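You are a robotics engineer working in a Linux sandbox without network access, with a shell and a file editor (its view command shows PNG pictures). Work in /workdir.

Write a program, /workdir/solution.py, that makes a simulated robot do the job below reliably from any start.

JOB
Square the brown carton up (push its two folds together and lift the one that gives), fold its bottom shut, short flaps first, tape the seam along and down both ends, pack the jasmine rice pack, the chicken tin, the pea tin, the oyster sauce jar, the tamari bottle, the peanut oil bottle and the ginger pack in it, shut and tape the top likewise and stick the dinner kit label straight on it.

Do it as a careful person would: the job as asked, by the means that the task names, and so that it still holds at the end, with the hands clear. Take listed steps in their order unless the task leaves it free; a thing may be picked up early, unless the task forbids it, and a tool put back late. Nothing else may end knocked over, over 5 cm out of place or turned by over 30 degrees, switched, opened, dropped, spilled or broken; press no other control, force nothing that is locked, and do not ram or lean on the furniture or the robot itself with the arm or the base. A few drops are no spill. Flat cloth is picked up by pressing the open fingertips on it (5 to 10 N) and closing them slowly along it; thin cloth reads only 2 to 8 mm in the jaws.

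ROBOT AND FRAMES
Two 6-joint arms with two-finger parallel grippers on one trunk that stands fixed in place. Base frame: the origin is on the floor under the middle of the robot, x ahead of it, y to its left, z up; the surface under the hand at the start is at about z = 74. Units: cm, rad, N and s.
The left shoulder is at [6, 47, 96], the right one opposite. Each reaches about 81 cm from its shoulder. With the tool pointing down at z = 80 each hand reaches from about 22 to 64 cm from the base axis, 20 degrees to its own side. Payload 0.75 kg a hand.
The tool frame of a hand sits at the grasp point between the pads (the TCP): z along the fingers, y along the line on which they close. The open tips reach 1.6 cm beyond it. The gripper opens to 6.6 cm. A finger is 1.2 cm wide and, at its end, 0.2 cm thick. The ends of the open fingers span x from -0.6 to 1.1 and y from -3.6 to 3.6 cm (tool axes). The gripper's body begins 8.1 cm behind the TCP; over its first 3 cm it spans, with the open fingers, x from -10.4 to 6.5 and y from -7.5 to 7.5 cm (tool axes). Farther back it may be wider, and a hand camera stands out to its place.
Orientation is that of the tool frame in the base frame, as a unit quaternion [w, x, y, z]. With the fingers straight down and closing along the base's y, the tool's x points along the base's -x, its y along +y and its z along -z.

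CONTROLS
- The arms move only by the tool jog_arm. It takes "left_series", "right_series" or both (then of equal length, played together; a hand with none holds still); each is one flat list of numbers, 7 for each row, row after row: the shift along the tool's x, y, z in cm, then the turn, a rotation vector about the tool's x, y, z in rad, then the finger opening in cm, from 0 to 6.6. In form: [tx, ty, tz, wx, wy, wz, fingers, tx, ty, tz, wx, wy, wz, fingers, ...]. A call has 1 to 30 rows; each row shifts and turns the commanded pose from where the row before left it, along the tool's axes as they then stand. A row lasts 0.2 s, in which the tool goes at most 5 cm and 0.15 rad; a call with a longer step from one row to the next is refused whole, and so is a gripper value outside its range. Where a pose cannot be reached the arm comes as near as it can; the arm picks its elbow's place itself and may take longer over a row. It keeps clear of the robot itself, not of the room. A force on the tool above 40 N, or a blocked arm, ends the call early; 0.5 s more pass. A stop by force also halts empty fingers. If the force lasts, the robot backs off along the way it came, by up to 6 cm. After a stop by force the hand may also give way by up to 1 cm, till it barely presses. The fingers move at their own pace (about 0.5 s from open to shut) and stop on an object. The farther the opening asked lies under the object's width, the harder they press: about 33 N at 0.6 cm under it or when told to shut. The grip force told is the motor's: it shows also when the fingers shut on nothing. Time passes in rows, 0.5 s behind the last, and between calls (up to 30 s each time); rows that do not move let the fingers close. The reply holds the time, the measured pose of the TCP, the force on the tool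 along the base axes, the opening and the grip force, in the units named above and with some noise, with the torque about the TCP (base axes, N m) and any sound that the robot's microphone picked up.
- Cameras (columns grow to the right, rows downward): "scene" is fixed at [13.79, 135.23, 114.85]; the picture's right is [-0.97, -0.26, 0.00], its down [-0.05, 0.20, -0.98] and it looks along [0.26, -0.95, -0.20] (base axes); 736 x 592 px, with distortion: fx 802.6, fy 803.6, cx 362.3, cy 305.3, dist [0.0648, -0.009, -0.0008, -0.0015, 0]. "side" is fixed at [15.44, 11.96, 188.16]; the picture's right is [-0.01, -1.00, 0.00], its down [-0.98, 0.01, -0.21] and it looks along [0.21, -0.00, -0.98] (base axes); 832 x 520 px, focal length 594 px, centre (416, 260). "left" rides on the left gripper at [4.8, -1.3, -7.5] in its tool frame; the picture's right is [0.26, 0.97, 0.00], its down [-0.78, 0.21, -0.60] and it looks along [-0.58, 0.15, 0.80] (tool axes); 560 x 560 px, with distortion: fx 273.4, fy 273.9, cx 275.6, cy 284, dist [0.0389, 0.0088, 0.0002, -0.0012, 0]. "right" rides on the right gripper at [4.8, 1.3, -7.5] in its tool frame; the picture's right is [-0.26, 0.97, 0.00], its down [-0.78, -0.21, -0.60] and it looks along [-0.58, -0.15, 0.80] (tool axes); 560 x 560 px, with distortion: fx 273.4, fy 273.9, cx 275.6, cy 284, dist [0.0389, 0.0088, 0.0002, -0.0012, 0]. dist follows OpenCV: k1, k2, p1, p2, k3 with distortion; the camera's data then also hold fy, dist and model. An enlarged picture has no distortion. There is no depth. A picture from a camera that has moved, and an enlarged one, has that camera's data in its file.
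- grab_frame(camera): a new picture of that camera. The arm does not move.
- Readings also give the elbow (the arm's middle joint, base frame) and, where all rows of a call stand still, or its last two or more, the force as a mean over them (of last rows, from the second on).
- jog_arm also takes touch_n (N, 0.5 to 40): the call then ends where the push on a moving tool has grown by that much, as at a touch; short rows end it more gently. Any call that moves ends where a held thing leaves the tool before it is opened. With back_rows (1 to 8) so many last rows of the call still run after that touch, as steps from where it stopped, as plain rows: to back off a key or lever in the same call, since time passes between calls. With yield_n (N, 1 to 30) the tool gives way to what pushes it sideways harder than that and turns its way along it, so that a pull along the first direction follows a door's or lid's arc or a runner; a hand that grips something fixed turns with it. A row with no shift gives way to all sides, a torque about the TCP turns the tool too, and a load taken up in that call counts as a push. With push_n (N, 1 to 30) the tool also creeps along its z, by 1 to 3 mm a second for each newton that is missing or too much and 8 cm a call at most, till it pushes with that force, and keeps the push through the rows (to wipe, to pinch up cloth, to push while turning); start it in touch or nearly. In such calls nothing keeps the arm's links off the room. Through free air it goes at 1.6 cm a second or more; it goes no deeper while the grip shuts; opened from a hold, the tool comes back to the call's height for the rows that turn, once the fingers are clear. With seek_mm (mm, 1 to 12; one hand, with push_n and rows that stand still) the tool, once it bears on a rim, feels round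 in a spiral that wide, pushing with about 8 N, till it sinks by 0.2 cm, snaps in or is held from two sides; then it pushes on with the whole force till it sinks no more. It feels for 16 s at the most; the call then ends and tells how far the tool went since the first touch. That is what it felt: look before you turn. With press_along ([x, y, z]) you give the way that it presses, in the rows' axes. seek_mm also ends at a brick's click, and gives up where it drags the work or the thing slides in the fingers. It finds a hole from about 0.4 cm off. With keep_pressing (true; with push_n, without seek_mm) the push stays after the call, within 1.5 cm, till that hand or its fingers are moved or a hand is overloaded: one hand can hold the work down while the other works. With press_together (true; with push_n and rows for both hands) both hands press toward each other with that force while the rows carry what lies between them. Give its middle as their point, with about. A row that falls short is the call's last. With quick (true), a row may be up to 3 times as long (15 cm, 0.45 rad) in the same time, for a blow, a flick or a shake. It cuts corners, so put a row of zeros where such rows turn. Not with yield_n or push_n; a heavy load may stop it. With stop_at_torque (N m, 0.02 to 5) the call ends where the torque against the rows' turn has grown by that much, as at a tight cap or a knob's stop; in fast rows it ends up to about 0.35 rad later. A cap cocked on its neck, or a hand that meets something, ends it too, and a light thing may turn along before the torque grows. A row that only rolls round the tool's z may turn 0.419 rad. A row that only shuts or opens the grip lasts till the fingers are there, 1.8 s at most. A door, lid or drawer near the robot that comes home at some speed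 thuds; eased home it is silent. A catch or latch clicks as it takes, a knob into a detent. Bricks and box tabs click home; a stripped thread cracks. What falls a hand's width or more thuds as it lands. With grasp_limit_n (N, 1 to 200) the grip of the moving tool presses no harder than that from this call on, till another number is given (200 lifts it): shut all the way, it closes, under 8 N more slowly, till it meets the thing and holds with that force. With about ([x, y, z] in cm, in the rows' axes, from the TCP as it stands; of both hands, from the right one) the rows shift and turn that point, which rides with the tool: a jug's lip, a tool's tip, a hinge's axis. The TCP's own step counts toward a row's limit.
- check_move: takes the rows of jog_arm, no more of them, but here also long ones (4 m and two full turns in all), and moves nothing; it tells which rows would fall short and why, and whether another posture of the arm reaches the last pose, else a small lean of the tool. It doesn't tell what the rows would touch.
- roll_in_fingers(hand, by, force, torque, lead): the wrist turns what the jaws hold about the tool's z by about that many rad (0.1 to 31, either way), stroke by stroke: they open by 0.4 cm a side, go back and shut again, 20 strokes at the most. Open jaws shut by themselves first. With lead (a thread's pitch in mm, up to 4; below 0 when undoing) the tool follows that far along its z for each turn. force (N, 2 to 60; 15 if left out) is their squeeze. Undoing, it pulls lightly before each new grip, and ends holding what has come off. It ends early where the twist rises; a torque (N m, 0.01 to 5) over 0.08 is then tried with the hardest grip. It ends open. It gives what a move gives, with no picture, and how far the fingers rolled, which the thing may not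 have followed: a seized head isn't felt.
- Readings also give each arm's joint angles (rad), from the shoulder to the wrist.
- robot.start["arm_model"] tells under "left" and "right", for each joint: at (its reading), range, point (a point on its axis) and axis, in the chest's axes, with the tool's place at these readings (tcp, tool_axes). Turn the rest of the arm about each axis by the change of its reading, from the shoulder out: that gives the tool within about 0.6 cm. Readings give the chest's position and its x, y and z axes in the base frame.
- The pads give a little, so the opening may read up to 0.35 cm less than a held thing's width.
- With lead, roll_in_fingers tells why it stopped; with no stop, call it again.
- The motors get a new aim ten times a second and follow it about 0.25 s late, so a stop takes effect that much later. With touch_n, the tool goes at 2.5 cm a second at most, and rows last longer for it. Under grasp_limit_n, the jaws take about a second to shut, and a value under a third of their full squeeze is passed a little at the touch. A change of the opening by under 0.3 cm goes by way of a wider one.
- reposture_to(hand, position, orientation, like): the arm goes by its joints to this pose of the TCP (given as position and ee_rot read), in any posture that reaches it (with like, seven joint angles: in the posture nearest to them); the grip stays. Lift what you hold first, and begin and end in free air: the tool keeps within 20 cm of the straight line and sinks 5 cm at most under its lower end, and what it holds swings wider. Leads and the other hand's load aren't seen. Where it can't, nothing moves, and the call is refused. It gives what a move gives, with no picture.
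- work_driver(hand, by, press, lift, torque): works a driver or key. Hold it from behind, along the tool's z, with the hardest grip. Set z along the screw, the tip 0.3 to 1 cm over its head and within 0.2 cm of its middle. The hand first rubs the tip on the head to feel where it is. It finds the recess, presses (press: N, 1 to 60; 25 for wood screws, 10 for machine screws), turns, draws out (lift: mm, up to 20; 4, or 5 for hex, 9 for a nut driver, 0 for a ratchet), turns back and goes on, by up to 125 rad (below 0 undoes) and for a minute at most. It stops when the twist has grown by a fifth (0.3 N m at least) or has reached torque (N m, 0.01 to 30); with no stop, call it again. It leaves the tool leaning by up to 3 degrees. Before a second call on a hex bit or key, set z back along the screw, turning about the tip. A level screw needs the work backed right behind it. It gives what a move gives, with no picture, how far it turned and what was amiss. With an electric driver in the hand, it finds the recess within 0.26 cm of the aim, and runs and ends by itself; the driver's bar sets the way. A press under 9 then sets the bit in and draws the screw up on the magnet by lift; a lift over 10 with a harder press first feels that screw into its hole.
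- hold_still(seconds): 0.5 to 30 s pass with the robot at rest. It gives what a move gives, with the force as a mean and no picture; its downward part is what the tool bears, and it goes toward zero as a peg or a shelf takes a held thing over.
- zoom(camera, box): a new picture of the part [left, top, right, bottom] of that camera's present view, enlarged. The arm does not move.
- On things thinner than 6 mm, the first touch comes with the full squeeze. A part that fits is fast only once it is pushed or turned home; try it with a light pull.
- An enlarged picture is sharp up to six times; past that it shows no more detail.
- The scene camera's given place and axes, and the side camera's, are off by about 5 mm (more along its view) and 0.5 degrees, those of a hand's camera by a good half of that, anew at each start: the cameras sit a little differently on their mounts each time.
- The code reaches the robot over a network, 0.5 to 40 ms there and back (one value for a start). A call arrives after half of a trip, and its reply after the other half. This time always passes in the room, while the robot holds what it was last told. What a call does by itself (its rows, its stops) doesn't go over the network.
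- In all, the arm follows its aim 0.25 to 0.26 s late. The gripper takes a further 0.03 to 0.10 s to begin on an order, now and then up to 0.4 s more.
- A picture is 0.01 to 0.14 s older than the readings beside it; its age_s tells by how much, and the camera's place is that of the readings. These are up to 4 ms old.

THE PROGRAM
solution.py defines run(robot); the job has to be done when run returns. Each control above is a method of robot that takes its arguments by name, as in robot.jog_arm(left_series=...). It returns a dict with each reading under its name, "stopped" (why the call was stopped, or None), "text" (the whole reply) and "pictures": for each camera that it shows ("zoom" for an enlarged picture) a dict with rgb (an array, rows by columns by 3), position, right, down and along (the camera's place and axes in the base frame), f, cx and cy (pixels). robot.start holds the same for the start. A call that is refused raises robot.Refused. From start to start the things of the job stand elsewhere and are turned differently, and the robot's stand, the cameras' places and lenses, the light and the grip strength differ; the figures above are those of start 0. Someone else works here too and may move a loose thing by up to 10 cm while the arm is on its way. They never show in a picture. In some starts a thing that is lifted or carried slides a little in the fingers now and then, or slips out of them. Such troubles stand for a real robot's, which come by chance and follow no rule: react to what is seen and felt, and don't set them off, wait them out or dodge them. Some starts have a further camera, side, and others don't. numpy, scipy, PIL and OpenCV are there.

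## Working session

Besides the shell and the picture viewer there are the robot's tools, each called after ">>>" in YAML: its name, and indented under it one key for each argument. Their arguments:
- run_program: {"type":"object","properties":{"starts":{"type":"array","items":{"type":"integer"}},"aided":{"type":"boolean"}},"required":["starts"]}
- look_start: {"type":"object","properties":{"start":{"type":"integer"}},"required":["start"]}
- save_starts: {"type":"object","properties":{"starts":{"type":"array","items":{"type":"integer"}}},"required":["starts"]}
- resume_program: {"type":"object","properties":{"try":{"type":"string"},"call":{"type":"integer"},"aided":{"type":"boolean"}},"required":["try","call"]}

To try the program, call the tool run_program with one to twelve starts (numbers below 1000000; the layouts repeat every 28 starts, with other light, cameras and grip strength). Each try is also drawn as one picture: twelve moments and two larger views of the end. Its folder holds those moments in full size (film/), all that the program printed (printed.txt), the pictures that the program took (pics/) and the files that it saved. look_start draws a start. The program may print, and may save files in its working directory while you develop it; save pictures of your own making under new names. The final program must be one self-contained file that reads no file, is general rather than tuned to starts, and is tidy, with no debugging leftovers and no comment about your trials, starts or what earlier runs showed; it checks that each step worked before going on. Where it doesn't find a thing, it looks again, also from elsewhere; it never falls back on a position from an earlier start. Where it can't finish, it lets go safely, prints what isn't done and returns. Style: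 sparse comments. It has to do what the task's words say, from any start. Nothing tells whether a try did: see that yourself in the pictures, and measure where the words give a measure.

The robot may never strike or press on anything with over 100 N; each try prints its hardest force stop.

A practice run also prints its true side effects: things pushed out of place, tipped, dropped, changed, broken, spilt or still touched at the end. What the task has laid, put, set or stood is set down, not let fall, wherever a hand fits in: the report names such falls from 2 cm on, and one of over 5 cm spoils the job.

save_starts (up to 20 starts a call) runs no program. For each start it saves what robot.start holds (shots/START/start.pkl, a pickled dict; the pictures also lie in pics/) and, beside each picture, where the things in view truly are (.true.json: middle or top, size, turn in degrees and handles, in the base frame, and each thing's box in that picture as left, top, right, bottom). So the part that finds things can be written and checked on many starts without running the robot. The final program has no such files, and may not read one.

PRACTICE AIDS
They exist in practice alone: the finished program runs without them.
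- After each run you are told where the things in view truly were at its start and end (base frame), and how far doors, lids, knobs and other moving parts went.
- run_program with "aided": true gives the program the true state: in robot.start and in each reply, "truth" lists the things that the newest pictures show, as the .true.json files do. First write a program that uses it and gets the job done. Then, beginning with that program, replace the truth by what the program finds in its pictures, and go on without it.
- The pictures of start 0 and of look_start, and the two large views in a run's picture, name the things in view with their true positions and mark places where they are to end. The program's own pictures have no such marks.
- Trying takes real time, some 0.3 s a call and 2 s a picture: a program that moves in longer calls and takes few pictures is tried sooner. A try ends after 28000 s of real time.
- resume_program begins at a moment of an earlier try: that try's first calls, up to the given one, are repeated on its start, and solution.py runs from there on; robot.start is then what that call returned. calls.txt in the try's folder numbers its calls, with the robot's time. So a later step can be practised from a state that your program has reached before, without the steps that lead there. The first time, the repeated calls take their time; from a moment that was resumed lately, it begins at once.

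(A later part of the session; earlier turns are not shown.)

View /workdir/runs/079_start43/film.png

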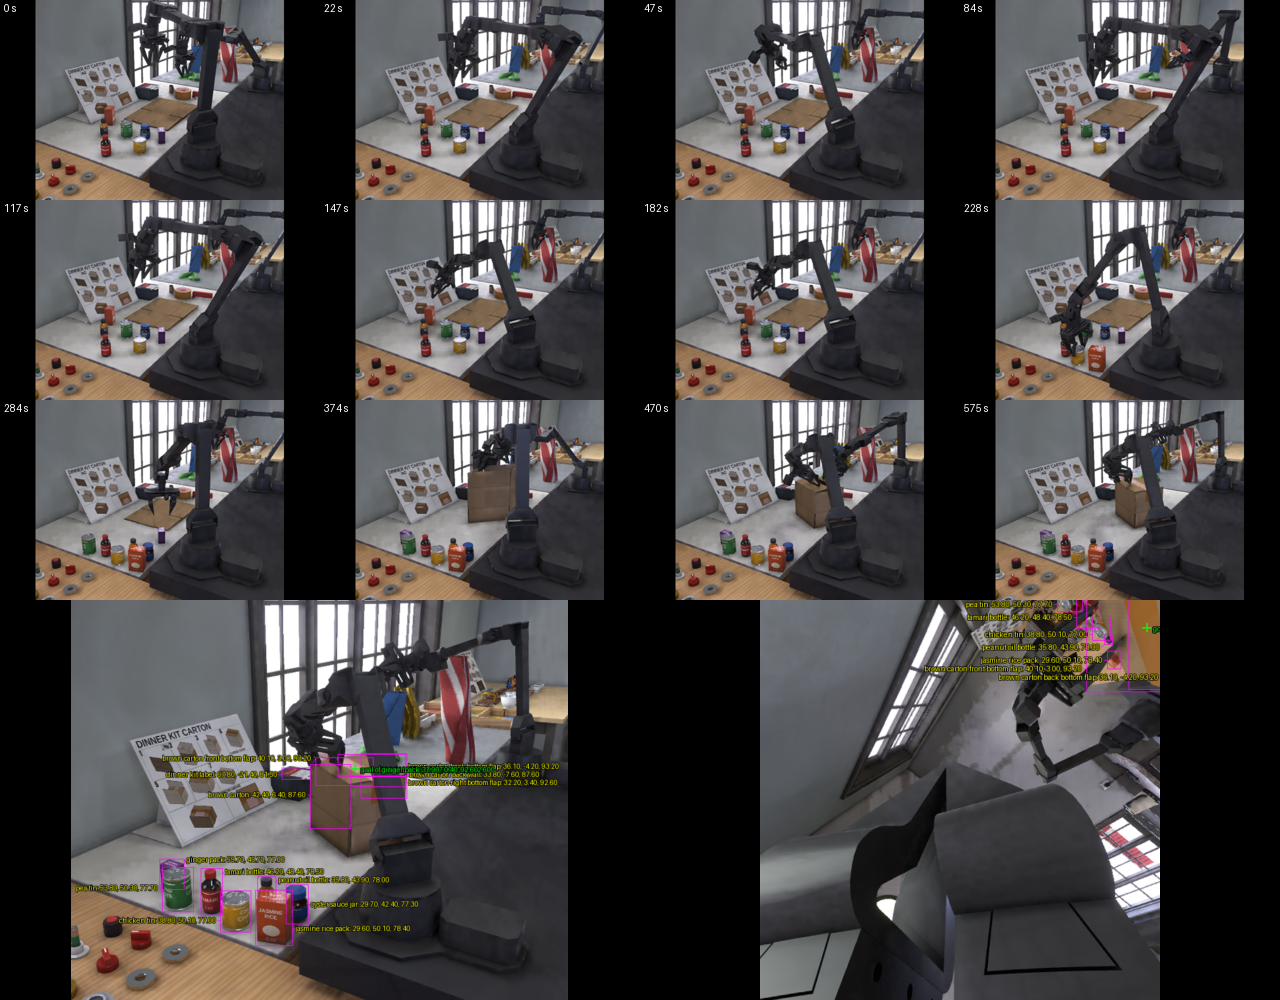

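```bash
cd /workdir && cp -r src src_079 && wc -l src/*.py && cat src/i_run.py src/h_tape.py
```

```text
  179 src/a_kin.py
  222 src/b_shapes.py
  291 src/c_motion.py
  242 src/d_vision.py
  199 src/e_cell.py
  149 src/f_groceries.py
  373 src/g_carton.py
  269 src/h_tape.py
   70 src/i_run.py
 1994 total
# ---- The job ----

def steps(cell):
    yield 'find everything', survey
    yield 'make room', lambda cell: make_room(cell, workroom(cell))
    yield 'open the carton', open_up
    yield 'stand it up', stand_up
    yield 'square it', square
    yield 'fold the bottom', shut_bottom
    yield 'tape the bottom', tape
    yield 'make room for packing', lambda cell: make_room(cell, packing_room(cell))
    yield 'turn the carton over', turn_over
    yield 'spread the top flaps', spread_flaps
    for thing in cell.groceries:
        yield f'pack the {thing.name}', lambda cell, thing=thing: pack(cell, thing)
    yield 'fold the top', shut_top
    yield 'tape the top', tape
    yield 'stick the label on', label


def let_go(cell):
    """Puts back what the hands hold and takes them clear."""
    for arm in cell.arms[::-1]:
        if arm.held is cell.gun:
            arm.slide(0, 0, 8, speed=8)
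            return_gun(cell)
        elif arm.held in cell.groceries:
            arm.move(arm.within_reach(shift(0, 0, max(0, 97 - arm.goal[2, 3])) @ arm.goal), speed=10)
            place(arm, arm.source, 5)
        elif clearance(arm.parts(arm.q), cell.loose()) < 2:
            arm.carry()
            arm.fingers(arm.gap + 1)
            arm.move(arm.within_reach(shift(0, 0, 4) @ arm.goal @ shift(0, 0, -5)), speed=8)
        arm.park()


def gather(cell):
    """Finds what has slipped out of the fingers and stands up what has fallen over."""
    for thing in cell.things:
        if thing.lost:
            cell.unseen = [UNSEEN]
            cell.find(thing, cell.arms)
            cell.unseen = []
    for thing in cell.groceries:
        stand_again(cell, thing)


def attempt(cell, step):
    for remaining in range(4, -1, -1):
        try:
            gather(cell)
            return step(cell)
        except (Trouble, cell.robot.Refused) as trouble:
            print(trouble)
            if not remaining or step in (stand_up, square, shut_bottom, tape, turn_over, spread_flaps, shut_top, label):
                raise
            let_go(cell)


def run(robot):
    cell = Cell(robot)
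    pending = list(steps(cell))
    try:
        while pending:
            attempt(cell, pending[0][1])
            pending.pop(0)
    except (Trouble, robot.Refused) as trouble:
        print(f'Stopped because {trouble}. Not done:', ', '.join(name for name, _ in pending))
        with contextlib.suppress(Trouble, robot.Refused):
            let_go(cell)
# ---- Tape and label ----

GUN_GRASP = pose((-3.3, -1.7, 2.7), aim(-Z, X))
ROLLER = shift(14.1, -5, 2.9)
PRESSES = ((6, 0), (7.5, 0.6), (8, -0.7))


def approach(cell, arm, thing, way):
    """Brings a hand to the head of a way that depends on a thing's frame, and sees that the thing is still there."""
    for _ in tries(4, f'the {thing.name} does not stay in its place'):
        arm.grip = OPEN
        arm.reach(*way(thing.frame))
        if cell.sight(thing, arm) < 2:
            arm.reach(*way(thing.frame))
            return way(thing.frame)


def gun_way(frame):
    """The way down to the gun's handle, and up by way of the gun's edge, where its weight cannot twist it."""
    edge = frame @ shift(14.1, -6.25, 0.3)
    yaw = min(0, bearing(edge[:3, 3] - SHOULDER['right']) - bearing(frame[:3, 0]) - 25)
    way = [frame @ shift(x, -z / 6, z) @ GUN_GRASP @ turn(X, 11 + z / 2) for x, z in ((3, 20), (-1.2, 5), (-1.2, 0), (0, 0))]
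    way += [edge @ shift(0, 0, 30 * max(0, t - 0.75)) @ turn(Z, yaw * t * t) @ turn(X, 90 * t) @ shift(0, 1.25, 0)
            @ turn(Z, -40 * t * t) @ shift(-14.1, 5, -0.3) @ GUN_GRASP for t in np.linspace(0.125, 1, 8)]
    return way + [shift(0, 0, 17) @ way[-1]]


def gauge_gun(cell, fresh=False):
    """Measures where the roller is over the seam, as the left hand sees it; a gun freshly taken may have slid."""
    def gun(values):
        return arm.at @ nudge(values[:6]) @ arm.hold

    def rated(slid):
        values, support, _ = fit([picture], lambda v: cell.carton.parts() + tape_shape(gun(v)), slid * np.eye(12)[0],
                                 spread + (0.5, 0.5, 0.5, 2, 2, 2), (24, 12, 6, 3, 1.5), lambda _, v: place @ nudge(v[6:]))
        return support + likeness([picture], tape_shape(np.eye(4)), [gun(values)], 1500)[0] - abs(slid) / 40, values

    arm, picture = cell.right, cell.picture(cell.left)
    picture.hiding, place = [], picture.place
    spread = (0.7, 0.7, 0.7, 3, 5, 4) if fresh else (0.5, 0.3, 0.4, 2, 5, 1.5)
    rating, values = max(map(rated, (-3, -1.5, 0, 1.5, 3) if fresh else [0]), key=lambda result: result[0])
    if rating > 0.8:
        arm.hold = nudge(values[:6]) @ arm.hold
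    arm.point, arm.width = (arm.hold @ ROLLER)[:3, 3], arm.gap


def take_gun(cell):
    arm, gun = cell.right, cell.gun
    for _ in tries(3, 'the fingers miss the tape gun'):
        way = approach(cell, arm, gun, gun_way)
        cell.gun_rest = gun.frame if cell.gun_rest is None or apart(cell.gun_rest, gun.frame)[0] > 4 else cell.gun_rest
        arm.grip = 4.5
        arm.move(*way[1:3], speed=12)
        arm.correct()
        arm.grip = 3.2
        arm.move(way[3], speed=3)
        if arm.clasp(2.2):
            break
        arm.fingers(4.5)
        arm.move(*way[2::-1], speed=8)
    gun.frame = arm.goal @ inv(GUN_GRASP)
    arm.carry(gun, 2)
    arm.move(*way[4:-1], speed=8)
    arm.weight = 3.2
    arm.move(way[-1])


def return_gun(cell):
    arm = cell.right
    way = gun_way(cell.gun_rest)[::-1]
    arm.reach(*way)
    arm.move(way[1])
    arm.weight = 2
    arm.move(*way[2:-4], speed=8)
    arm.carry()
    cell.gun.frame = cell.gun_rest
    arm.grip = 4.5
    arm.move(way[-3], speed=2)
    arm.move(*way[-2:])


class Stroke:
    """Guides the gun's roller by steps of (x, z, angle, aside) in the frame of the carton's top."""

    def __init__(self, cell):
        self.cell, self.arm, self.top = cell, cell.right, cell.carton.top

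    def hand(self, x, z, angle, aside=0):
        roller = pose((x, aside - np.interp(x, (7, 12), (0.1, 0.4)), z), np.column_stack([-Z, X, -Y]))
        return self.top @ roller @ turn(Z, angle) @ inv(self.arm.hold @ ROLLER)

    def swing(self, *steps, speed=8):
        self.arm.move(*[self.hand(*step) for step in steps], speed=speed)
        self.arm.correct()

    def roll(self, push, *steps):
        """Rolls under a push, with the hand turned on as far as the gun pries it open; returns how often the tape was heard."""
        arm, push = self.arm, self.top[:3, :3] @ push
        if not arm.push.any():
            self.cell.heard = ''
        for share, step in ([] if arm.push.any() else [(0.4, steps[0]), (0.75, steps[0])]) + [(1, step) for step in steps]:
            T, pried = self.hand(*step), np.interp(arm.gap - arm.width, (0.02, 0.06, 0.2, 0.6), (0, 4, 8.5, 20))
            arm.move(T @ turn(Z, pried * np.sign(arm.moment(T, push) @ T[:3, 2])), speed=4, push=share * push)
            arm.correct(0.6)
        return self.cell.heard.split('snap')[-1].count('rip')

    def up_far_wall(self):
        def free(angle):
            T = self.hand(14, -3.5, angle)
            leaflet = Part(shift(cell.front + 44, cell.edge, TABLE) @ turn(Y, 28), (0, -72, 0), (20, 0, 40))
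            parts = hand_parts(T, self.arm.gap) + gun_shape(T @ self.arm.hold)
            return stretch('right', T) < 50 and clearance(parts, cell.feeder.parts() + FURNITURE + [leaflet]) > 1

        cell = self.cell
        self.swing((9, 4, 0), speed=15)
        gauge_gun(cell, fresh=True)
        angle = next(filter(free, range(-62, -32, 3)), -32)
        for force, aside in PRESSES:
            self.swing((9, 4, 0))
            gauge_gun(cell)
            self.swing((14.5, 3.5, angle), (14.5, -2.8, angle, aside))
            stuck = self.roll(-force * X, *[(12.4, z, angle, aside) for z in (-3.2, -2.3, -1.4, -0.4)]) > 1
            self.swing((14.5, 0, angle), (14.5, 3.5, angle), speed=5)
            if stuck:
                return

    def onto_top(self):
        """Sets the roller on the far end of the seam; False if it keeps sliding off the edge."""
        for x in (9.8, 8.5, 7):
            self.swing((9.5, 4, 0))
            gauge_gun(self.cell)
            self.swing((x, 2.4, 4))
            self.roll(-7.5 * Z, (x, 1.3, 4))
            if apply(inv(self.top) @ self.arm.at, self.arm.point)[2] > -0.5:
                return True
            self.swing((13, 3, 0))
        return False

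    def down_near_wall(self):
        def step(x, z, aside):
            return x, z, next((a for a in range(72, 54, -2) if self.hand(x, z, a)[2, 3] > 93.5), 54), aside

        self.swing((-10.5, 3, 6), (-14.5, 2.5, 25), speed=5)
        for force, aside in PRESSES:
            self.swing(step(-14.5, -1.2, aside))
            if self.roll(force * X, *[step(-12.4, z, aside) for z in (-1.2, -2.3, -3.4, -4.5)]):
                break
        self.swing((-14, -4.5, 50), (-16, -4.5, 30), (-17, -4.5, 15), (-18, 5, 15), speed=6)


def run_gun(cell, mending):
    """Rolls the tape up the far wall, along the seam and down the near wall, while the left hand steadies the carton."""
    stroke, left = Stroke(cell), cell.left
    for _ in tries(3, 'the tape does not stick'):
        take_gun(cell)
        stroke.up_far_wall()
        if stroke.onto_top() and (stroke.roll(-7.5 * Z, *[(x, 1.3, 4) for x in (7, 3, -1)]) > 1 or mending):
            break
        stroke.swing((9, 6, 0))
        return_gun(cell)
    left.move(shift(0, 0, 3) @ left.goal, shift(-1, 14, 6) @ left.goal)
    steady = stroke.top @ tip((4, 5.5, 0.4), lean(45, 0.5 * X - Y), Y - 0.5 * X)
    stroke.roll(-7.5 * Z, (-5, 1.3, 6))
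    left.reach(shift(2, 5, 3) @ steady, steady)
    left.move(shift(0, 0, 3) @ steady, steady, speed=7)
    left.move(steady, push=-10 * Z)
    stroke.roll(-7.5 * Z, (-8, 1.3, 6), (-10, 1.3, 6))
    stroke.down_near_wall()
    return_gun(cell)
    left.move(shift(0, 0, 3) @ left.goal, shift(0, 10, 6) @ left.goal)
    left.park()


def tape_shares(cell):
    """How much of the seam and of each end shows tape, which is deeper in colour than the card or else glares."""
    cell.measure(cell.right, 2, 1)
    top, shares = cell.carton.top, []
    strips = [[(x, 0, 0.3) for x in range(-10, 11)]] + [[(11.4 * s, 0, -z) for z in np.arange(0.8, 5, 0.5)] for s in (1, -1)]
    for strip, arm, facing in zip(strips, (cell.right, cell.right, cell.left), (Z, top[:3, 0], -top[:3, 0])):
        lines = apply(top, [np.array(strip) + y * Y for y in (-1.2, 1.2, -4.5, 4.5)])
        picture = cell.look(arm, np.vstack(lines), (24, 32), facing=facing)
        pixels = picture.project(lines)
        _, depth, light = np.moveaxis(picture.hsv(picture.pick(cv2.blur(picture.rgb, (3, 3)), pixels)), -1, 0)
        covered = (depth[:2].max(0) > depth[2:].mean(0) + 0.07) | (light[:2].max(0) > 1.12 * light[2:].max(0))
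        seen = picture.pick(picture.clear, pixels).all(0)
        shares.append(covered[seen].sum() / max(1, seen.sum()))
    return shares


def tape(cell):
    for mending in range(3):
        if mending:
            cell.right.park()
            straddle_seam(cell)
            cell.measure(cell.right, 3, 1)
        run_gun(cell, mending)
        seam, *ends = tape_shares(cell)
        if seam > 0.8 and min(ends) > 0.6:
            return
    require(seam > 0.6, 'the seam is not taped')
    print('Not done: the tape does not reach well down both ends.')


PEELING = ((-9.7, 16.5), (-8, 11), (-7.5, 7.5), (-2.6, 7.4), (-2.6, 9.9), (-3.1, 9.4), (-3.4, 9), (-5, 12.5), (-11, 21.5), (-12, 26.5))
LAYING = ((-5, 15), (-2, 8.5), (-1.7, 6.5), (-3.2, 4), (-3.8, 1.5), (-3.9, 0.6), (-3.6, 1), (-8, 1), (-11, 5))


def label_way(frame, steps, tilt, skew, side):
    return [frame @ tip((x, 0, z), lean(tilt, X) + skew * Y, side * Y) for x, z in steps]


def peel_label(cell, middle):
    """Takes the label off its feeder by the free end; returns the way to lay it round a middle."""
    def freedom(grip):
        ways = label_way(feeder.frame, PEELING, 50, *grip), label_way(middle, LAYING, 55, *grip)
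        bends = [q[4] for way in ways for T in way for q in postures(arm.side, T)[:1]]
        return min(0.17, *bends, *[arm.entry(way)[0] for way in ways])

    def on_feeder():
        return fit([cell.picture(arm)], lambda v: feeder_shape(feeder.frame @ spot(*v))[:2], [0] * 4, (1, 1, 0.7, 5), (12, 5, 2, 1.2))

    arm, feeder = cell.right, cell.feeder
    grip = max(itertools.product((0, 0.25), (-1, 1)), key=freedom)
    for _ in tries(3, 'the label does not come off its feeder'):
        way = approach(cell, arm, feeder, lambda frame: label_way(frame, PEELING, 50, *grip))
        arm.move(way[1])
        way = label_way(feeder.frame @ spot(*on_feeder()[0]), PEELING, 50, *grip)
        for T, gap in zip(way[2:], (4.4, 4.4, 4.4, 2, 0)):
            arm.grip = gap
            arm.move(T, speed=4)
            arm.correct(0.6)
        arm.move(*way[7:9], speed=5)
        if on_feeder()[1] < 0.5:
            arm.move(way[9])
            return label_way(middle, LAYING, 55, *grip)


def label(cell):
    def pressing(x, z):
        return middle @ tip((x, 0, z), lean(40, 0.3 * X - Y), -X)

    def press(x):
        left.move(pressing(x, 2), pressing(x, 0.5), speed=8)
        left.move(pressing(x, 0), speed=2, push=-6 * Z)

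    left, right = cell.arms
    middle = cell.carton.top @ shift(0, -4, 0.1)
    left.park()
    way = peel_label(cell, middle)
    right.reach(*way)
    right.move(way[1])
    right.correct()
    right.move(*way[2:5], speed=4)
    left.grip = 0
    left.reach(shift(0, 4, 0) @ pressing(3, 7), pressing(3, 0))
    press(3)
    right.move(way[5], speed=3)
    right.grip = 1.2
    right.move(way[6], speed=2)
    right.move(*way[7:], speed=3)
    right.park()
    left.move(pressing(3, 2), speed=6)
    for x in (0, -2.5, -5, 5):
        press(x)
        left.move(pressing(x, 2), speed=6)
    picture = cell.look(left, apply(middle, [(x, y, 0) for x in (-7, 7) for y in (-5, 5)]), (24, 30))
    frame, support = max((refine([picture], label_shape, middle @ shift(x, 0, 0), (24, 12, 5, 2)) for x in (-3, 0, 3)), key=lambda r: r[1])
    left.park()
    require(support > 0.3 and apart(frame, middle)[1] < 0.17, 'the label does not lie straight on the carton')
```

```bash
cd /workdir && cat src/c_motion.py src/e_cell.py
```

```text
# ---- Motion ----

# How far each joint yields to the arm's weight, to its friction and to a load.
DROOP = vec(0, 2.7, 2, 5, 4, 0) / 1000
DRAG = vec(4, 16, 10, 5, 6, 5) / 1000
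GIVE = vec(5, 8, 6, 40, 40, 55) / 1000
RAISE = vec(0, -1, 0, 0, 0, 0)


class Arm:
    def __init__(self, hands, side):
        self.hands, self.side, self.sign = hands, side, 1 if side == 'left' else -1
        self.errors, self.grip = np.zeros(18), OPEN
        self.carry()
        self.read(hands.robot.start)
        self.resync()
        self.home = self.solve(tip((34, 42 * self.sign, 106), lean(15, X), -X))

    def read(self, reply):
        s = -self.sign
        self.reading = np.delete(reply[self.side + '_joint angles'], 2) * (s, 1, 1, s, 1, s)
        self.gap, self.squeeze = reply[self.side + '_finger_gap'], reply[self.side + '_grip_force']

    def carry(self, thing=None, weight=0.0):
        self.held, self.weight, self.point = thing, weight, 1.6 * Z
        self.width, self.source = (self.gap, self.goal) if thing else (0, None)
        self.hold = inv(self.goal) @ thing.frame if thing else np.eye(4)
        self.load = [part.moved(inv(self.goal)) for part in thing.parts()] if thing else []

    def check_load(self):
        if self.held and self.gap < self.width / 3:
            self.held.frame = pose((self.goal - self.source)[:3, 3] * (0.7, 0.7, 0)) @ self.source @ self.hold
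            self.held.lost = True
            self.carry()
            raise Trouble('something slipped out of the fingers')
        if self.held:
            self.held.frame = self.goal @ self.hold

    def offset(self, q, errors=None):
        """How far the joints truly are from their readings."""
        errors = self.errors if errors is None else errors
        return np.radians(errors[:6] + errors[6:12] * weight_torques(self.side, q))

    def moment(self, T, force):
        centre = self.load[0].frame[:3, 3] if self.load else Z
        return np.cross(T[:3, :3] @ self.point, force) + np.cross(T[:3, :3] @ centre, self.weight * Z)

    def support(self, q):
        """What the command needs on top of a posture to bear the arm and its load, and to push with its point."""
        wrench = np.r_[self.weight * Z + self.force, self.moment(chain(self.side, q)[0], self.force)]
        return GIVE * (jacobian(self.side, q).T @ wrench) / 100 - DROOP * weight_torques(self.side, q)

    def resync(self):
        self.force, self.push = np.zeros((2, 3))
        self.sent = chain(self.side, self.reading + self.support(self.reading))[0]
        self.q = self.reading + self.offset(self.reading)
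        self.drag, self.trim = np.zeros((2, 6))

    def anchor(self):
        """Names the commanded pose outright, since it is not known after a stop."""
        robot, s = self.hands.robot, -self.sign
        self.resync()
        with contextlib.suppress(robot.Refused):
            self.read(robot.reposture_to(hand=self.side, position=self.sent[:3, 3].tolist(),
                                         orientation=np.roll(Rotation.from_matrix(self.sent[:3, :3]).as_quat(), 1).tolist(),
                                         like=np.insert(self.reading * (s, 1, 1, s, 1, s), 2, 0).tolist()))

    def renew(self):
        """Takes up pose and push again, which a stop of the other hand lets go too."""
        q, push = self.q, self.push
        self.anchor()
        self.push = push
        self.hands.send({self: [q] * 4})

    @property
    def goal(self):
        return chain(self.side, self.q)[0]

    @property
    def at(self):
        return chain(self.side, self.reading + self.offset(self.reading))[0]

    @property
    def lag(self):
        return self.at[:3, 3] - self.goal[:3, 3]

    def parts(self, q):
        T = chain(self.side, q)[0]
        return arm_parts(self.side, q, max(self.gap, self.grip)) + [part.moved(T) for part in self.load]

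    def solve(self, T, like=np.zeros(6)):
        options = [q for q in postures(self.side, T) if ease(q - self.offset(q)) > 0]
        require(options, f'the {self.side} hand cannot reach {T[:3, 3].round()}')
        return min(options, key=lambda q: np.abs(q - like).sum())

    def within_reach(self, T):
        outward = unit((apply(T, -HAND * Z) - SHOULDER[self.side]) * (1, 1, 0))
        return pose(-1.2 * max(0, stretch(self.side, T) - 59) * outward) @ T

    def room(self, way, q):
        """How near the joints come to their ends along a list of poses, begun in a posture."""
        least = ease(q - self.offset(q))
        for A, B in zip(way, way[1:]):
            count = int(max(np.array(apart(A, B)) / (4, 0.2))) + 1
            for t in np.arange(1, count + 1) / count:
                before, q = q, min(postures(self.side, blend(A, B, t)), key=lambda p: np.abs(p - q).sum(), default=None)
                if q is None or np.abs(q - before).max() > 0.8:
                    return -1
                least = min(least, ease(q - self.offset(q)))
        return least

    def entry(self, way):
        """The room along a list of poses and the posture to begin it in."""
        rated = [(self.room(way, q), q) for q in postures(self.side, way[0])]
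        return max(rated, key=lambda r: min(r[0], 0.15) - np.abs(r[1] - self.q).sum() / 200, default=(-1, None))

    def row(self, q, remaining):
        self.force = self.force + (self.push - self.force) / (remaining if self.push.any() else min(2, remaining))
        self.drag = np.clip(self.drag + (q - self.q) / 0.008, -1, 1)
        self.trim = self.trim * np.exp(-norm(q - self.q) / 0.5)
        self.q = q
        step = inv(self.sent) @ chain(self.side, q - self.offset(q) + self.support(q) + DRAG * self.drag + self.trim)[0]
        slide, spin = step[:3, 3], rotvec(step[:3, :3])
        slide, spin = slide / max(1, norm(slide) / 4.99), spin / max(1, norm(spin) / 0.149)
        self.sent = self.sent @ pose(slide, rot(spin))
        return [float(v) for v in (*slide, *spin, self.grip)]

    def move(self, *way, speed=18.0, push=0 * Z):
        self.hands.move({self: way}, speed, lambda s: push)

    def slide(self, *offset, **options):
        self.move(shift(*offset) @ self.goal, **options)

    def back(self, distance, **options):
        self.move(self.goal @ shift(0, 0, -distance), **options)

    def fingers(self, gap):
        self.grip = min(gap, OPEN)
        self.hands.follow({self: [self.q]})

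    def clasp(self, width):
        self.fingers(0)
        return max(0.1, width - 0.7) < self.gap < width + 0.6

    def correct(self, share=0.9):
        """Takes the present lag out of the moves that follow, except along a push."""
        lag = self.q - self.reading - self.offset(self.reading)
        if self.push.any():
            J, along = jacobian(self.side, self.q), unit(self.push)
            depth = np.r_[along, np.cross(self.goal[:3, :3] @ self.point, along)] @ J @ lag
            lag = lag - np.linalg.solve(J, np.r_[depth * along, 0, 0, 0])
        self.trim = np.clip(self.trim + share * lag, -0.04, 0.04)

    def track(self, corners):
        """The rows of a way by the joints; while the wrist passes through straight, no other joint moves."""
        rows = []
        for a, b in zip(corners, corners[1:]):
            if a[4] * b[4] < 0 and (a != b).sum() > 1:
                straight = a + (b - a) * a[4] / (a[4] - b[4])
                rows += self.track([a, *[straight + np.clip(q, -0.3, 0.3) * np.eye(6)[4] for q in (a, b)], b])
                continue
            way = [chain(self.side, q)[0] for q in np.linspace(a, b, 9)]
            count = max(np.abs(b - a).max() / 0.2, 8 * (np.array([apart(*pair) for pair in zip(way, way[1:])]) / (4.2, 0.13)).max())
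            rows += list(np.linspace(a, b, int(count) + 2)[1:])
        return rows

    def detours(self, end):
        middle = (self.q + end) / 2
        yield []
        for height in (0.12, 0.25, 0.45):
            yield [middle + height * RAISE]
            yield [self.q + height * RAISE, end + height * RAISE]
        for height in (0, 0.2, 0.4):
            yield [self.q + height * RAISE, self.home, end + height * RAISE]
        rng = np.random.default_rng(0)
        for _ in range(150):
            yield [q + RAISE * rng.uniform(0, 0.3) + rng.normal(0, spread, 6) * (0.5, 0.3, 0.5, 1, 1, 1)
                   for q, spread in ((self.q, 0.15), (middle, 0.6), (end, 0.15))]

    def route(self, end):
        """A track to a posture round what is in the way; the berth narrows only toward the two ends."""
        obstacles = self.hands.obstacles(self)
        first, last = (clearances(self.parts(q), obstacles) for q in (self.q, end))
        widest = np.where(np.minimum(first, last) < -1, np.minimum(first, last), 3)
        best, chosen = -1.5, None
        for vias in self.detours(end):
            if any(ease(q) < min(0.1, ease(self.q), ease(end)) for q in vias):
                continue
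            track = self.track([self.q, *vias, end])
            spare = 0
            for k, q in enumerate(track):
                berth = np.minimum(widest, np.minimum(first + 0.7 * k, last + 0.7 * (len(track) - k - 2)))
                spare = min(spare, (clearances(self.parts(q), obstacles) - berth).min())
                if spare <= best:
                    break
            else:
                best, chosen = spare, track
                if best > -0.1:
                    break
        require(chosen, f'the {self.side} hand finds no free way')
        return chosen

    def travel(self, end):
        self.push = 0 * Z
        require(any(self.hands.play({self: self.route(end)}) for _ in range(4)), f'the {self.side} hand is held up')

    def reach(self, *way):
        """Travels to the first of some poses, in a posture from which the rest can be followed."""
        room, q = self.entry(way)
        require(room > 0, f'the {self.side} hand cannot work at {way[-1][:3, 3].round()}')
        self.travel(q)

    def park(self):
        self.grip = self.grip if self.held else OPEN
        if np.abs(self.q - self.home).max() > 0.01:
            self.travel(self.home)


class Hands:
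    def __init__(self, robot):
        self.robot, self.heard = robot, ''
        self.left, self.right = self.arms = [Arm(self, side) for side in SIDES]

    def other(self, arm):
        return self.arms[arm is self.left]

    def obstacles(self, arm):
        return FURNITURE + self.other(arm).parts(self.other(arm).q)

    def note(self, reply):
        self.heard += str(reply.get('heard', ''))
        for arm in self.arms:
            arm.read(reply)
        return reply['stopped'] or next((key for key in reply if 'out of reach' in key), None)

    def wait(self, seconds):
        self.note(self.robot.hold_still(seconds=seconds))

    def send(self, tracks):
        series = {arm.side + '_series': [v for k, q in enumerate(track[:30]) for v in arm.row(q, len(track) - k)]
                  for arm, track in tracks.items()}
        return self.note(self.robot.jog_arm(**series))

    def play(self, tracks):
        """Sends joint tracks of equal length; False if the robot stopped short."""
        for first in range(0, max(map(len, tracks.values())), 30):
            stop = self.send({arm: track[first:] for arm, track in tracks.items()})
            for arm in self.arms:
                if stop and arm in tracks:
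                    arm.anchor()
                elif stop:
                    arm.renew()
                elif np.abs(arm.q - arm.reading).max() > 1.5:
                    arm.q = arm.solve(arm.goal, arm.reading)
            for arm in self.arms:
                arm.check_load()
            if stop:
                return False
        return True

    def follow(self, tracks):
        """Plays tracks, and goes on more slowly after a stop, which the joints' friction alone can cause."""
        pushes = {arm: arm.push for arm in tracks}
        for _ in tries(3, 'a hand is held up'):
            for arm in tracks:
                arm.push = pushes[arm]
            if self.play(tracks):
                return
            done = sum(norm(np.array(track) - arm.q) for arm, track in tracks.items()).argmin()
            tracks = {arm: [q for pair in zip([arm.q, *track[done:]], track[done:]) for q in np.linspace(*pair, 3)[1:]]
                      for arm, track in tracks.items()}

    def move(self, ways, speed=18.0, push=None):
        """Moves one hand or both straight through their lists of poses, leg for leg, while a push builds up or fades."""
        for arm in ways:
            arm.push = push(arm.sign) if push else 0 * Z
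        legs = max(len(way) for way in ways.values())
        ways = {arm: [arm.goal, *way] + [way[-1]] * (legs - len(way)) for arm, way in ways.items()}
        pace = vec(0.2 * speed, min(0.12, 0.02 * speed))
        clock = np.cumsum([0] + [1e-3 + max((apart(*way[k:k + 2]) / pace).max() for way in ways.values()) for k in range(legs)])
        rows = int(max(clock[-1], *[norm(arm.push - arm.force) / 4 for arm in ways])) + 1
        moments = np.interp(np.linspace(0, clock[-1], rows + 1)[1:], clock, np.arange(legs + 1)) - 1e-9
        tracks = {arm: [arm.q] for arm in ways}
        for (arm, way), s in itertools.product(ways.items(), moments):
            tracks[arm].append(arm.solve(blend(way[int(s)], way[int(s) + 1], s % 1), tracks[arm][-1]))
            require(np.abs(tracks[arm][-1] - tracks[arm][-2]).max() < 2, f'the {arm.side} wrist is at its end')
        self.follow({arm: track[1:] for arm, track in tracks.items()})

    def both(self, way, speed=18.0, push=None):
        """Moves each hand through the poses that a function gives for its side, 1 or -1."""
        self.move({arm: way(arm.sign) for arm in self.arms}, speed, push)
# ---- Looking ----

# Likely sizes of the joints' offsets, of their give under weight and of the camera mount's errors.
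ERROR_SPREAD = [1, 1, 1, 2, 2, 4] + [1e-3, 0.1, 0.2, 0.5, 0.5, 1e-3] + [0.3] * 6
OVERVIEW = (((40, 36, 120), (62, 34)), ((24, 38, 116), (34, 36)), ((30, 20, 118), (42, 14)), ((42, 22, 114), (64, 14)))
FOUND = 0.1


def gaze(arm, eye, target, camera):
    return pose(eye, aim(target - eye, camera) @ rot(0.25 * Y)) @ pose(-MOUNT[arm.side][:3, 3])


def step_at(profile):
    """The index at which a profile rises from low to high."""
    return np.argmin(np.cumsum(profile - np.mean(np.quantile(profile, (0.03, 0.8)))))


class Cell(Hands):
    """The robot with what it knows of the table."""

    def __init__(self, robot):
        super().__init__(robot)
        *self.groceries, self.gun, self.feeder = self.things = [Thing(name) for name in SHAPES]
        self.carton, self.unseen = None, [UNSEEN]
        self.front, self.edge = 18, 66
        self.bed = self.bottom_site = self.top_site = self.gun_rest = None

    def loose(self, *without):
        return [part for thing in self.things + [self.carton] if thing and thing not in without for part in thing.parts()]

    def obstacles(self, arm):
        return super().obstacles(arm) + OUTSKIRTS + self.unseen + self.loose(arm.held)

    def picture(self, arm):
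        self.wait(0.5)
        other = self.other(arm)
        data = self.robot.grab_frame(camera=arm.side)['pictures'][arm.side]
        return Picture(data, arm, arm_parts(other.side, other.q, other.gap))

    def viewpoints(self, arm, target, distances):
        for azimuth, tilt, roll, distance in itertools.product(range(0, 360, 30), (8, 25, 40, 55), range(10, 360, 45), distances):
            T = gaze(arm, target - distance * lean(tilt, heading(azimuth)), target, heading(roll))
            for q in postures(arm.side, T)[:1]:
                if ease(q) > 0.2 and q[4] > 0.35 and abs(q[3]) < 1.4 and abs(q[5]) < 2.2 and abs(q[0]) < 1.4:
                    yield q

    def look(self, arm, points, distances=(28, 36, 44), unlike=(), screen=(), facing=Z):
        """Takes a picture from where the points are well seen past a screen, and from a new side."""
        def merit(q):
            place = chain(arm.side, q)[0] @ MOUNT[arm.side]
            eye, (x, y, z) = place[:3, 3], apply(inv(place), points).T
            seen = (np.abs(x) < 0.9 * z) & (np.abs(y + 0.4 * z) < 0.5 * z) & (cast(hiding, eye, unit(points - eye))[1] > norm(points - eye))
            novelty = min([0.6] + [norm(unit(eye - target) - unit(p.place[:3, 3] - target)) for p in unlike])
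            return seen.mean() + novelty + min(0.6, unit(eye - target) @ facing) - 0.04 * np.abs(q - arm.q).sum() - 0.004 * norm(eye - target)

        target, obstacles = points.mean(0), self.obstacles(arm)
        hiding = self.other(arm).parts(self.other(arm).q) + list(screen)
        arm.grip = arm.grip if arm.held else OPEN
        for q in sorted(self.viewpoints(arm, target, distances), key=merit, reverse=True):
            if clearance(arm.parts(q), obstacles) > 3:
                arm.travel(q)
                return self.picture(arm)
        raise Trouble(f'the {arm.side} hand gets no view of {target.round()}')

    def overview(self, arm):
        pictures = []
        for eye, (x, y) in OVERVIEW:
            eye = vec(*eye) * (1, arm.sign, 1)
            arm.travel(arm.solve(gaze(arm, eye, vec(x, y * arm.sign, TABLE), SHOULDER[arm.side] - eye)))
            pictures.append(self.picture(arm))
        arm.park()
        return pictures

    def tour(self, arm, target):
        """Pictures of a place from postures that differ as much as they can."""
        obstacles = self.obstacles(arm)
        options = np.array([q for q in self.viewpoints(arm, target, (36, 46)) if clearance(arm.parts(q), obstacles) > 3])
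        require(len(options), f'the {arm.side} hand gets no view of the carton')
        chosen, pictures = [arm.q], []
        for _ in range(7):
            chosen.append(options[np.min([norm((options - q) * (2, 1.5, 1.5, 1, 1, 0.7)) for q in chosen], 0).argmax()])
        for q in sorted(chosen[1:], key=lambda q: q[5]):
            arm.travel(q)
            pictures.append(self.picture(arm))
        arm.park()
        return pictures

    def calibrate(self):
        """Finds the flat carton, and the arms' errors from the way it looks from many postures."""
        def errors(arm, values):
            return values[:18] if arm is self.left else values[18:36]

        pictures = self.overview(self.left) + self.overview(self.right)
        bed, _ = search(pictures, lambda T: [Part(T, (-13.5, -27, 0), (13.5, 11, 1), 'brown')], range(-48, 49, 12),
                        lambda points: (np.abs(points[:, 0] - 42) < 13) & (np.abs(points[:, 1]) < 31))
        for arm in self.arms:
            pictures += self.tour(arm, apply(bed, (0, -8, 0)))
        values, support, _ = fit(pictures, lambda v: Carton.lying(*v[36:]).parts(), [0] * 36 + [*bed[:2, 3], bearing(bed[:3, 0])],
                                 2 * ERROR_SPREAD + [3, 3, 5], (16, 8, 4, 2, 1.2), lambda p, v: p.placed(errors(p.arm, v)))
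        require(support > 0.6, 'the flat carton is not clearly seen')
        self.carton = Carton.lying(*values[36:])
        for arm in self.arms:
            arm.q = arm.q - arm.offset(arm.q) + arm.offset(arm.q, errors(arm, values))
            arm.errors = errors(arm, values)
        for picture in pictures:
            picture.place = picture.placed(picture.arm.errors)
        return pictures

    def find_edges(self, pictures):
        xs, ys = np.arange(17, 45, 0.5), np.arange(70, 15, -0.5)
        rows = np.array([[(x, y, TABLE) for y in range(-44, 30, 2)] for x in xs])
        columns = np.array([[(x, y, TABLE) for x in range(33, 70)] for y in ys])
        self.front, self.edge = (line[step_at(np.quantile(colour_map(pictures, grid, ['white'], 0), 0.7, 1))]
                                 for line, grid in ((xs, rows), (ys, columns)))

    def locate(self, thing, pictures):
        def allowed(points):
            return (points[:, 0] > self.front) & (points[:, 1] < self.edge + 1)

        frame, quality = search(pictures, thing.shape, thing.yaws, allowed)
        for side in thing.sides if thing in self.groceries and thing.frame is not None else []:
            other, rating = search(pictures, lambda T: thing.shape(T @ side), thing.fallen_yaws, allowed)
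            if 0.85 * rating > quality:
                frame, quality = other @ side, 0.85 * rating
        if quality > FOUND:
            thing.frame, thing.lost = frame, False
        return quality > FOUND

    def find(self, thing, arms, pictures=()):
        """Looks for a thing where it last was, then all over the table."""
        pictures = list(pictures)
        places = [vec(x, y, TABLE + 3) for y in (48, 25, 0, -25, -45) for x in (62, 38)][::1 if thing in self.groceries else -1]
        for place in ([] if thing.frame is None else 2 * [thing.frame[:3, 3] + 3 * Z]) + 2 * places:
            arm = min(arms, key=lambda arm: norm(SHOULDER[arm.side] - place))
            if norm(SHOULDER[arm.side] - place) < 85:
                around = place + [9 * heading(a) for a in range(0, 360, 60)]
                pictures.append(self.look(arm, around, unlike=pictures, screen=self.carton.parts()))
                if len(pictures) > 1 and self.locate(thing, pictures):
                    return
        raise Trouble(f'the {thing.name} is not to be seen')

    def sight(self, thing, arm):
        """Checks a thing's place from where the hand is; returns how far off it was."""
        before = thing.frame
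        frame, support = refine([self.picture(arm)], thing.shape, before, (12, 5, 2))
        if support < 0.27:
            self.find(thing, [arm])
            return np.inf
        thing.frame = frame
        return np.dot(apart(before, frame), (1, 0 if thing.round and not thing.fallen else 5))

    def measure(self, arm, corner=2, flaps=6):
        """Measures the carton anew, given how far its corners and upper flaps may have turned."""
        def changed(v):
            if abs(carton.frame[2, 2]) < 0.5:
                return Carton.lying(*carton.bed[:2, 3] + v[:2], carton.yaw - 90 + v[2], carton.corner + v[3])
            return Carton(shift(*v[:2], 0) @ carton.frame @ turn(Z, v[2]), carton.corner + v[3], carton.upper + v[4:], carton.lower)

        carton, pictures, guess = self.carton, [], np.zeros(8)
        for _ in tries(3, 'the carton does not look as it should'):
            pictures.append(self.look(arm, changed(guess).outline(), (34, 42, 50), pictures))
            if len(pictures) > 1:
                shifts = [vec(x, y, a, *guess[3:]) for x in range(-12, 13, 2) for y in range(-12, 13, 2) for a in range(-30, 31, 10)]
                parts = [part.moved(inv(carton.frame)) for part in carton.parts()]
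                guess = shifts[likeness(pictures, parts, [changed(v).frame for v in shifts], 300).argmax()]
            fits = [fit(pictures, lambda v: changed(v).parts(), guess - flatter * np.eye(8)[3], [2, 2, 6, corner] + 4 * [flaps], (14, 7, 3, 1.5))
                    for flatter in np.arange(0, 3.6 * corner, 14)]
            values, support, _ = max(fits, key=lambda result: result[1])
            if support > 0.5:
                carton.become(changed(values))
                return pictures

    def flaps_down(self, pictures, flaps, others):
        """Whether some upper flaps look more like lying level than like standing at other angles."""
        def evidence(k, angle):
            _, support, count = fit(pictures, lambda v: Carton(c.frame, c.corner, np.where(np.arange(4) == k, v, c.upper), c.lower).parts(),
                                    [angle], [8], (8, 4, 2))
            return (support - 0.5) * count / len(pictures)

        def level():
            return all(evidence(k, angle) < evidence(k, 90) + (5, 11)[k % 2] for k in flaps for angle in others)

        c = self.carton
        if level():
            return True
        pictures.append(self.look(pictures[0].arm, c.outline(), (34, 42, 50), pictures))
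        return level()


def survey(cell):
    for arm in cell.arms:
        arm.park()
    pictures = cell.calibrate()
    cell.find_edges(pictures)
    for thing in cell.things:
        if not cell.locate(thing, pictures):
            cell.find(thing, cell.arms, pictures)
    cell.unseen = []
    choose_sites(cell)
```

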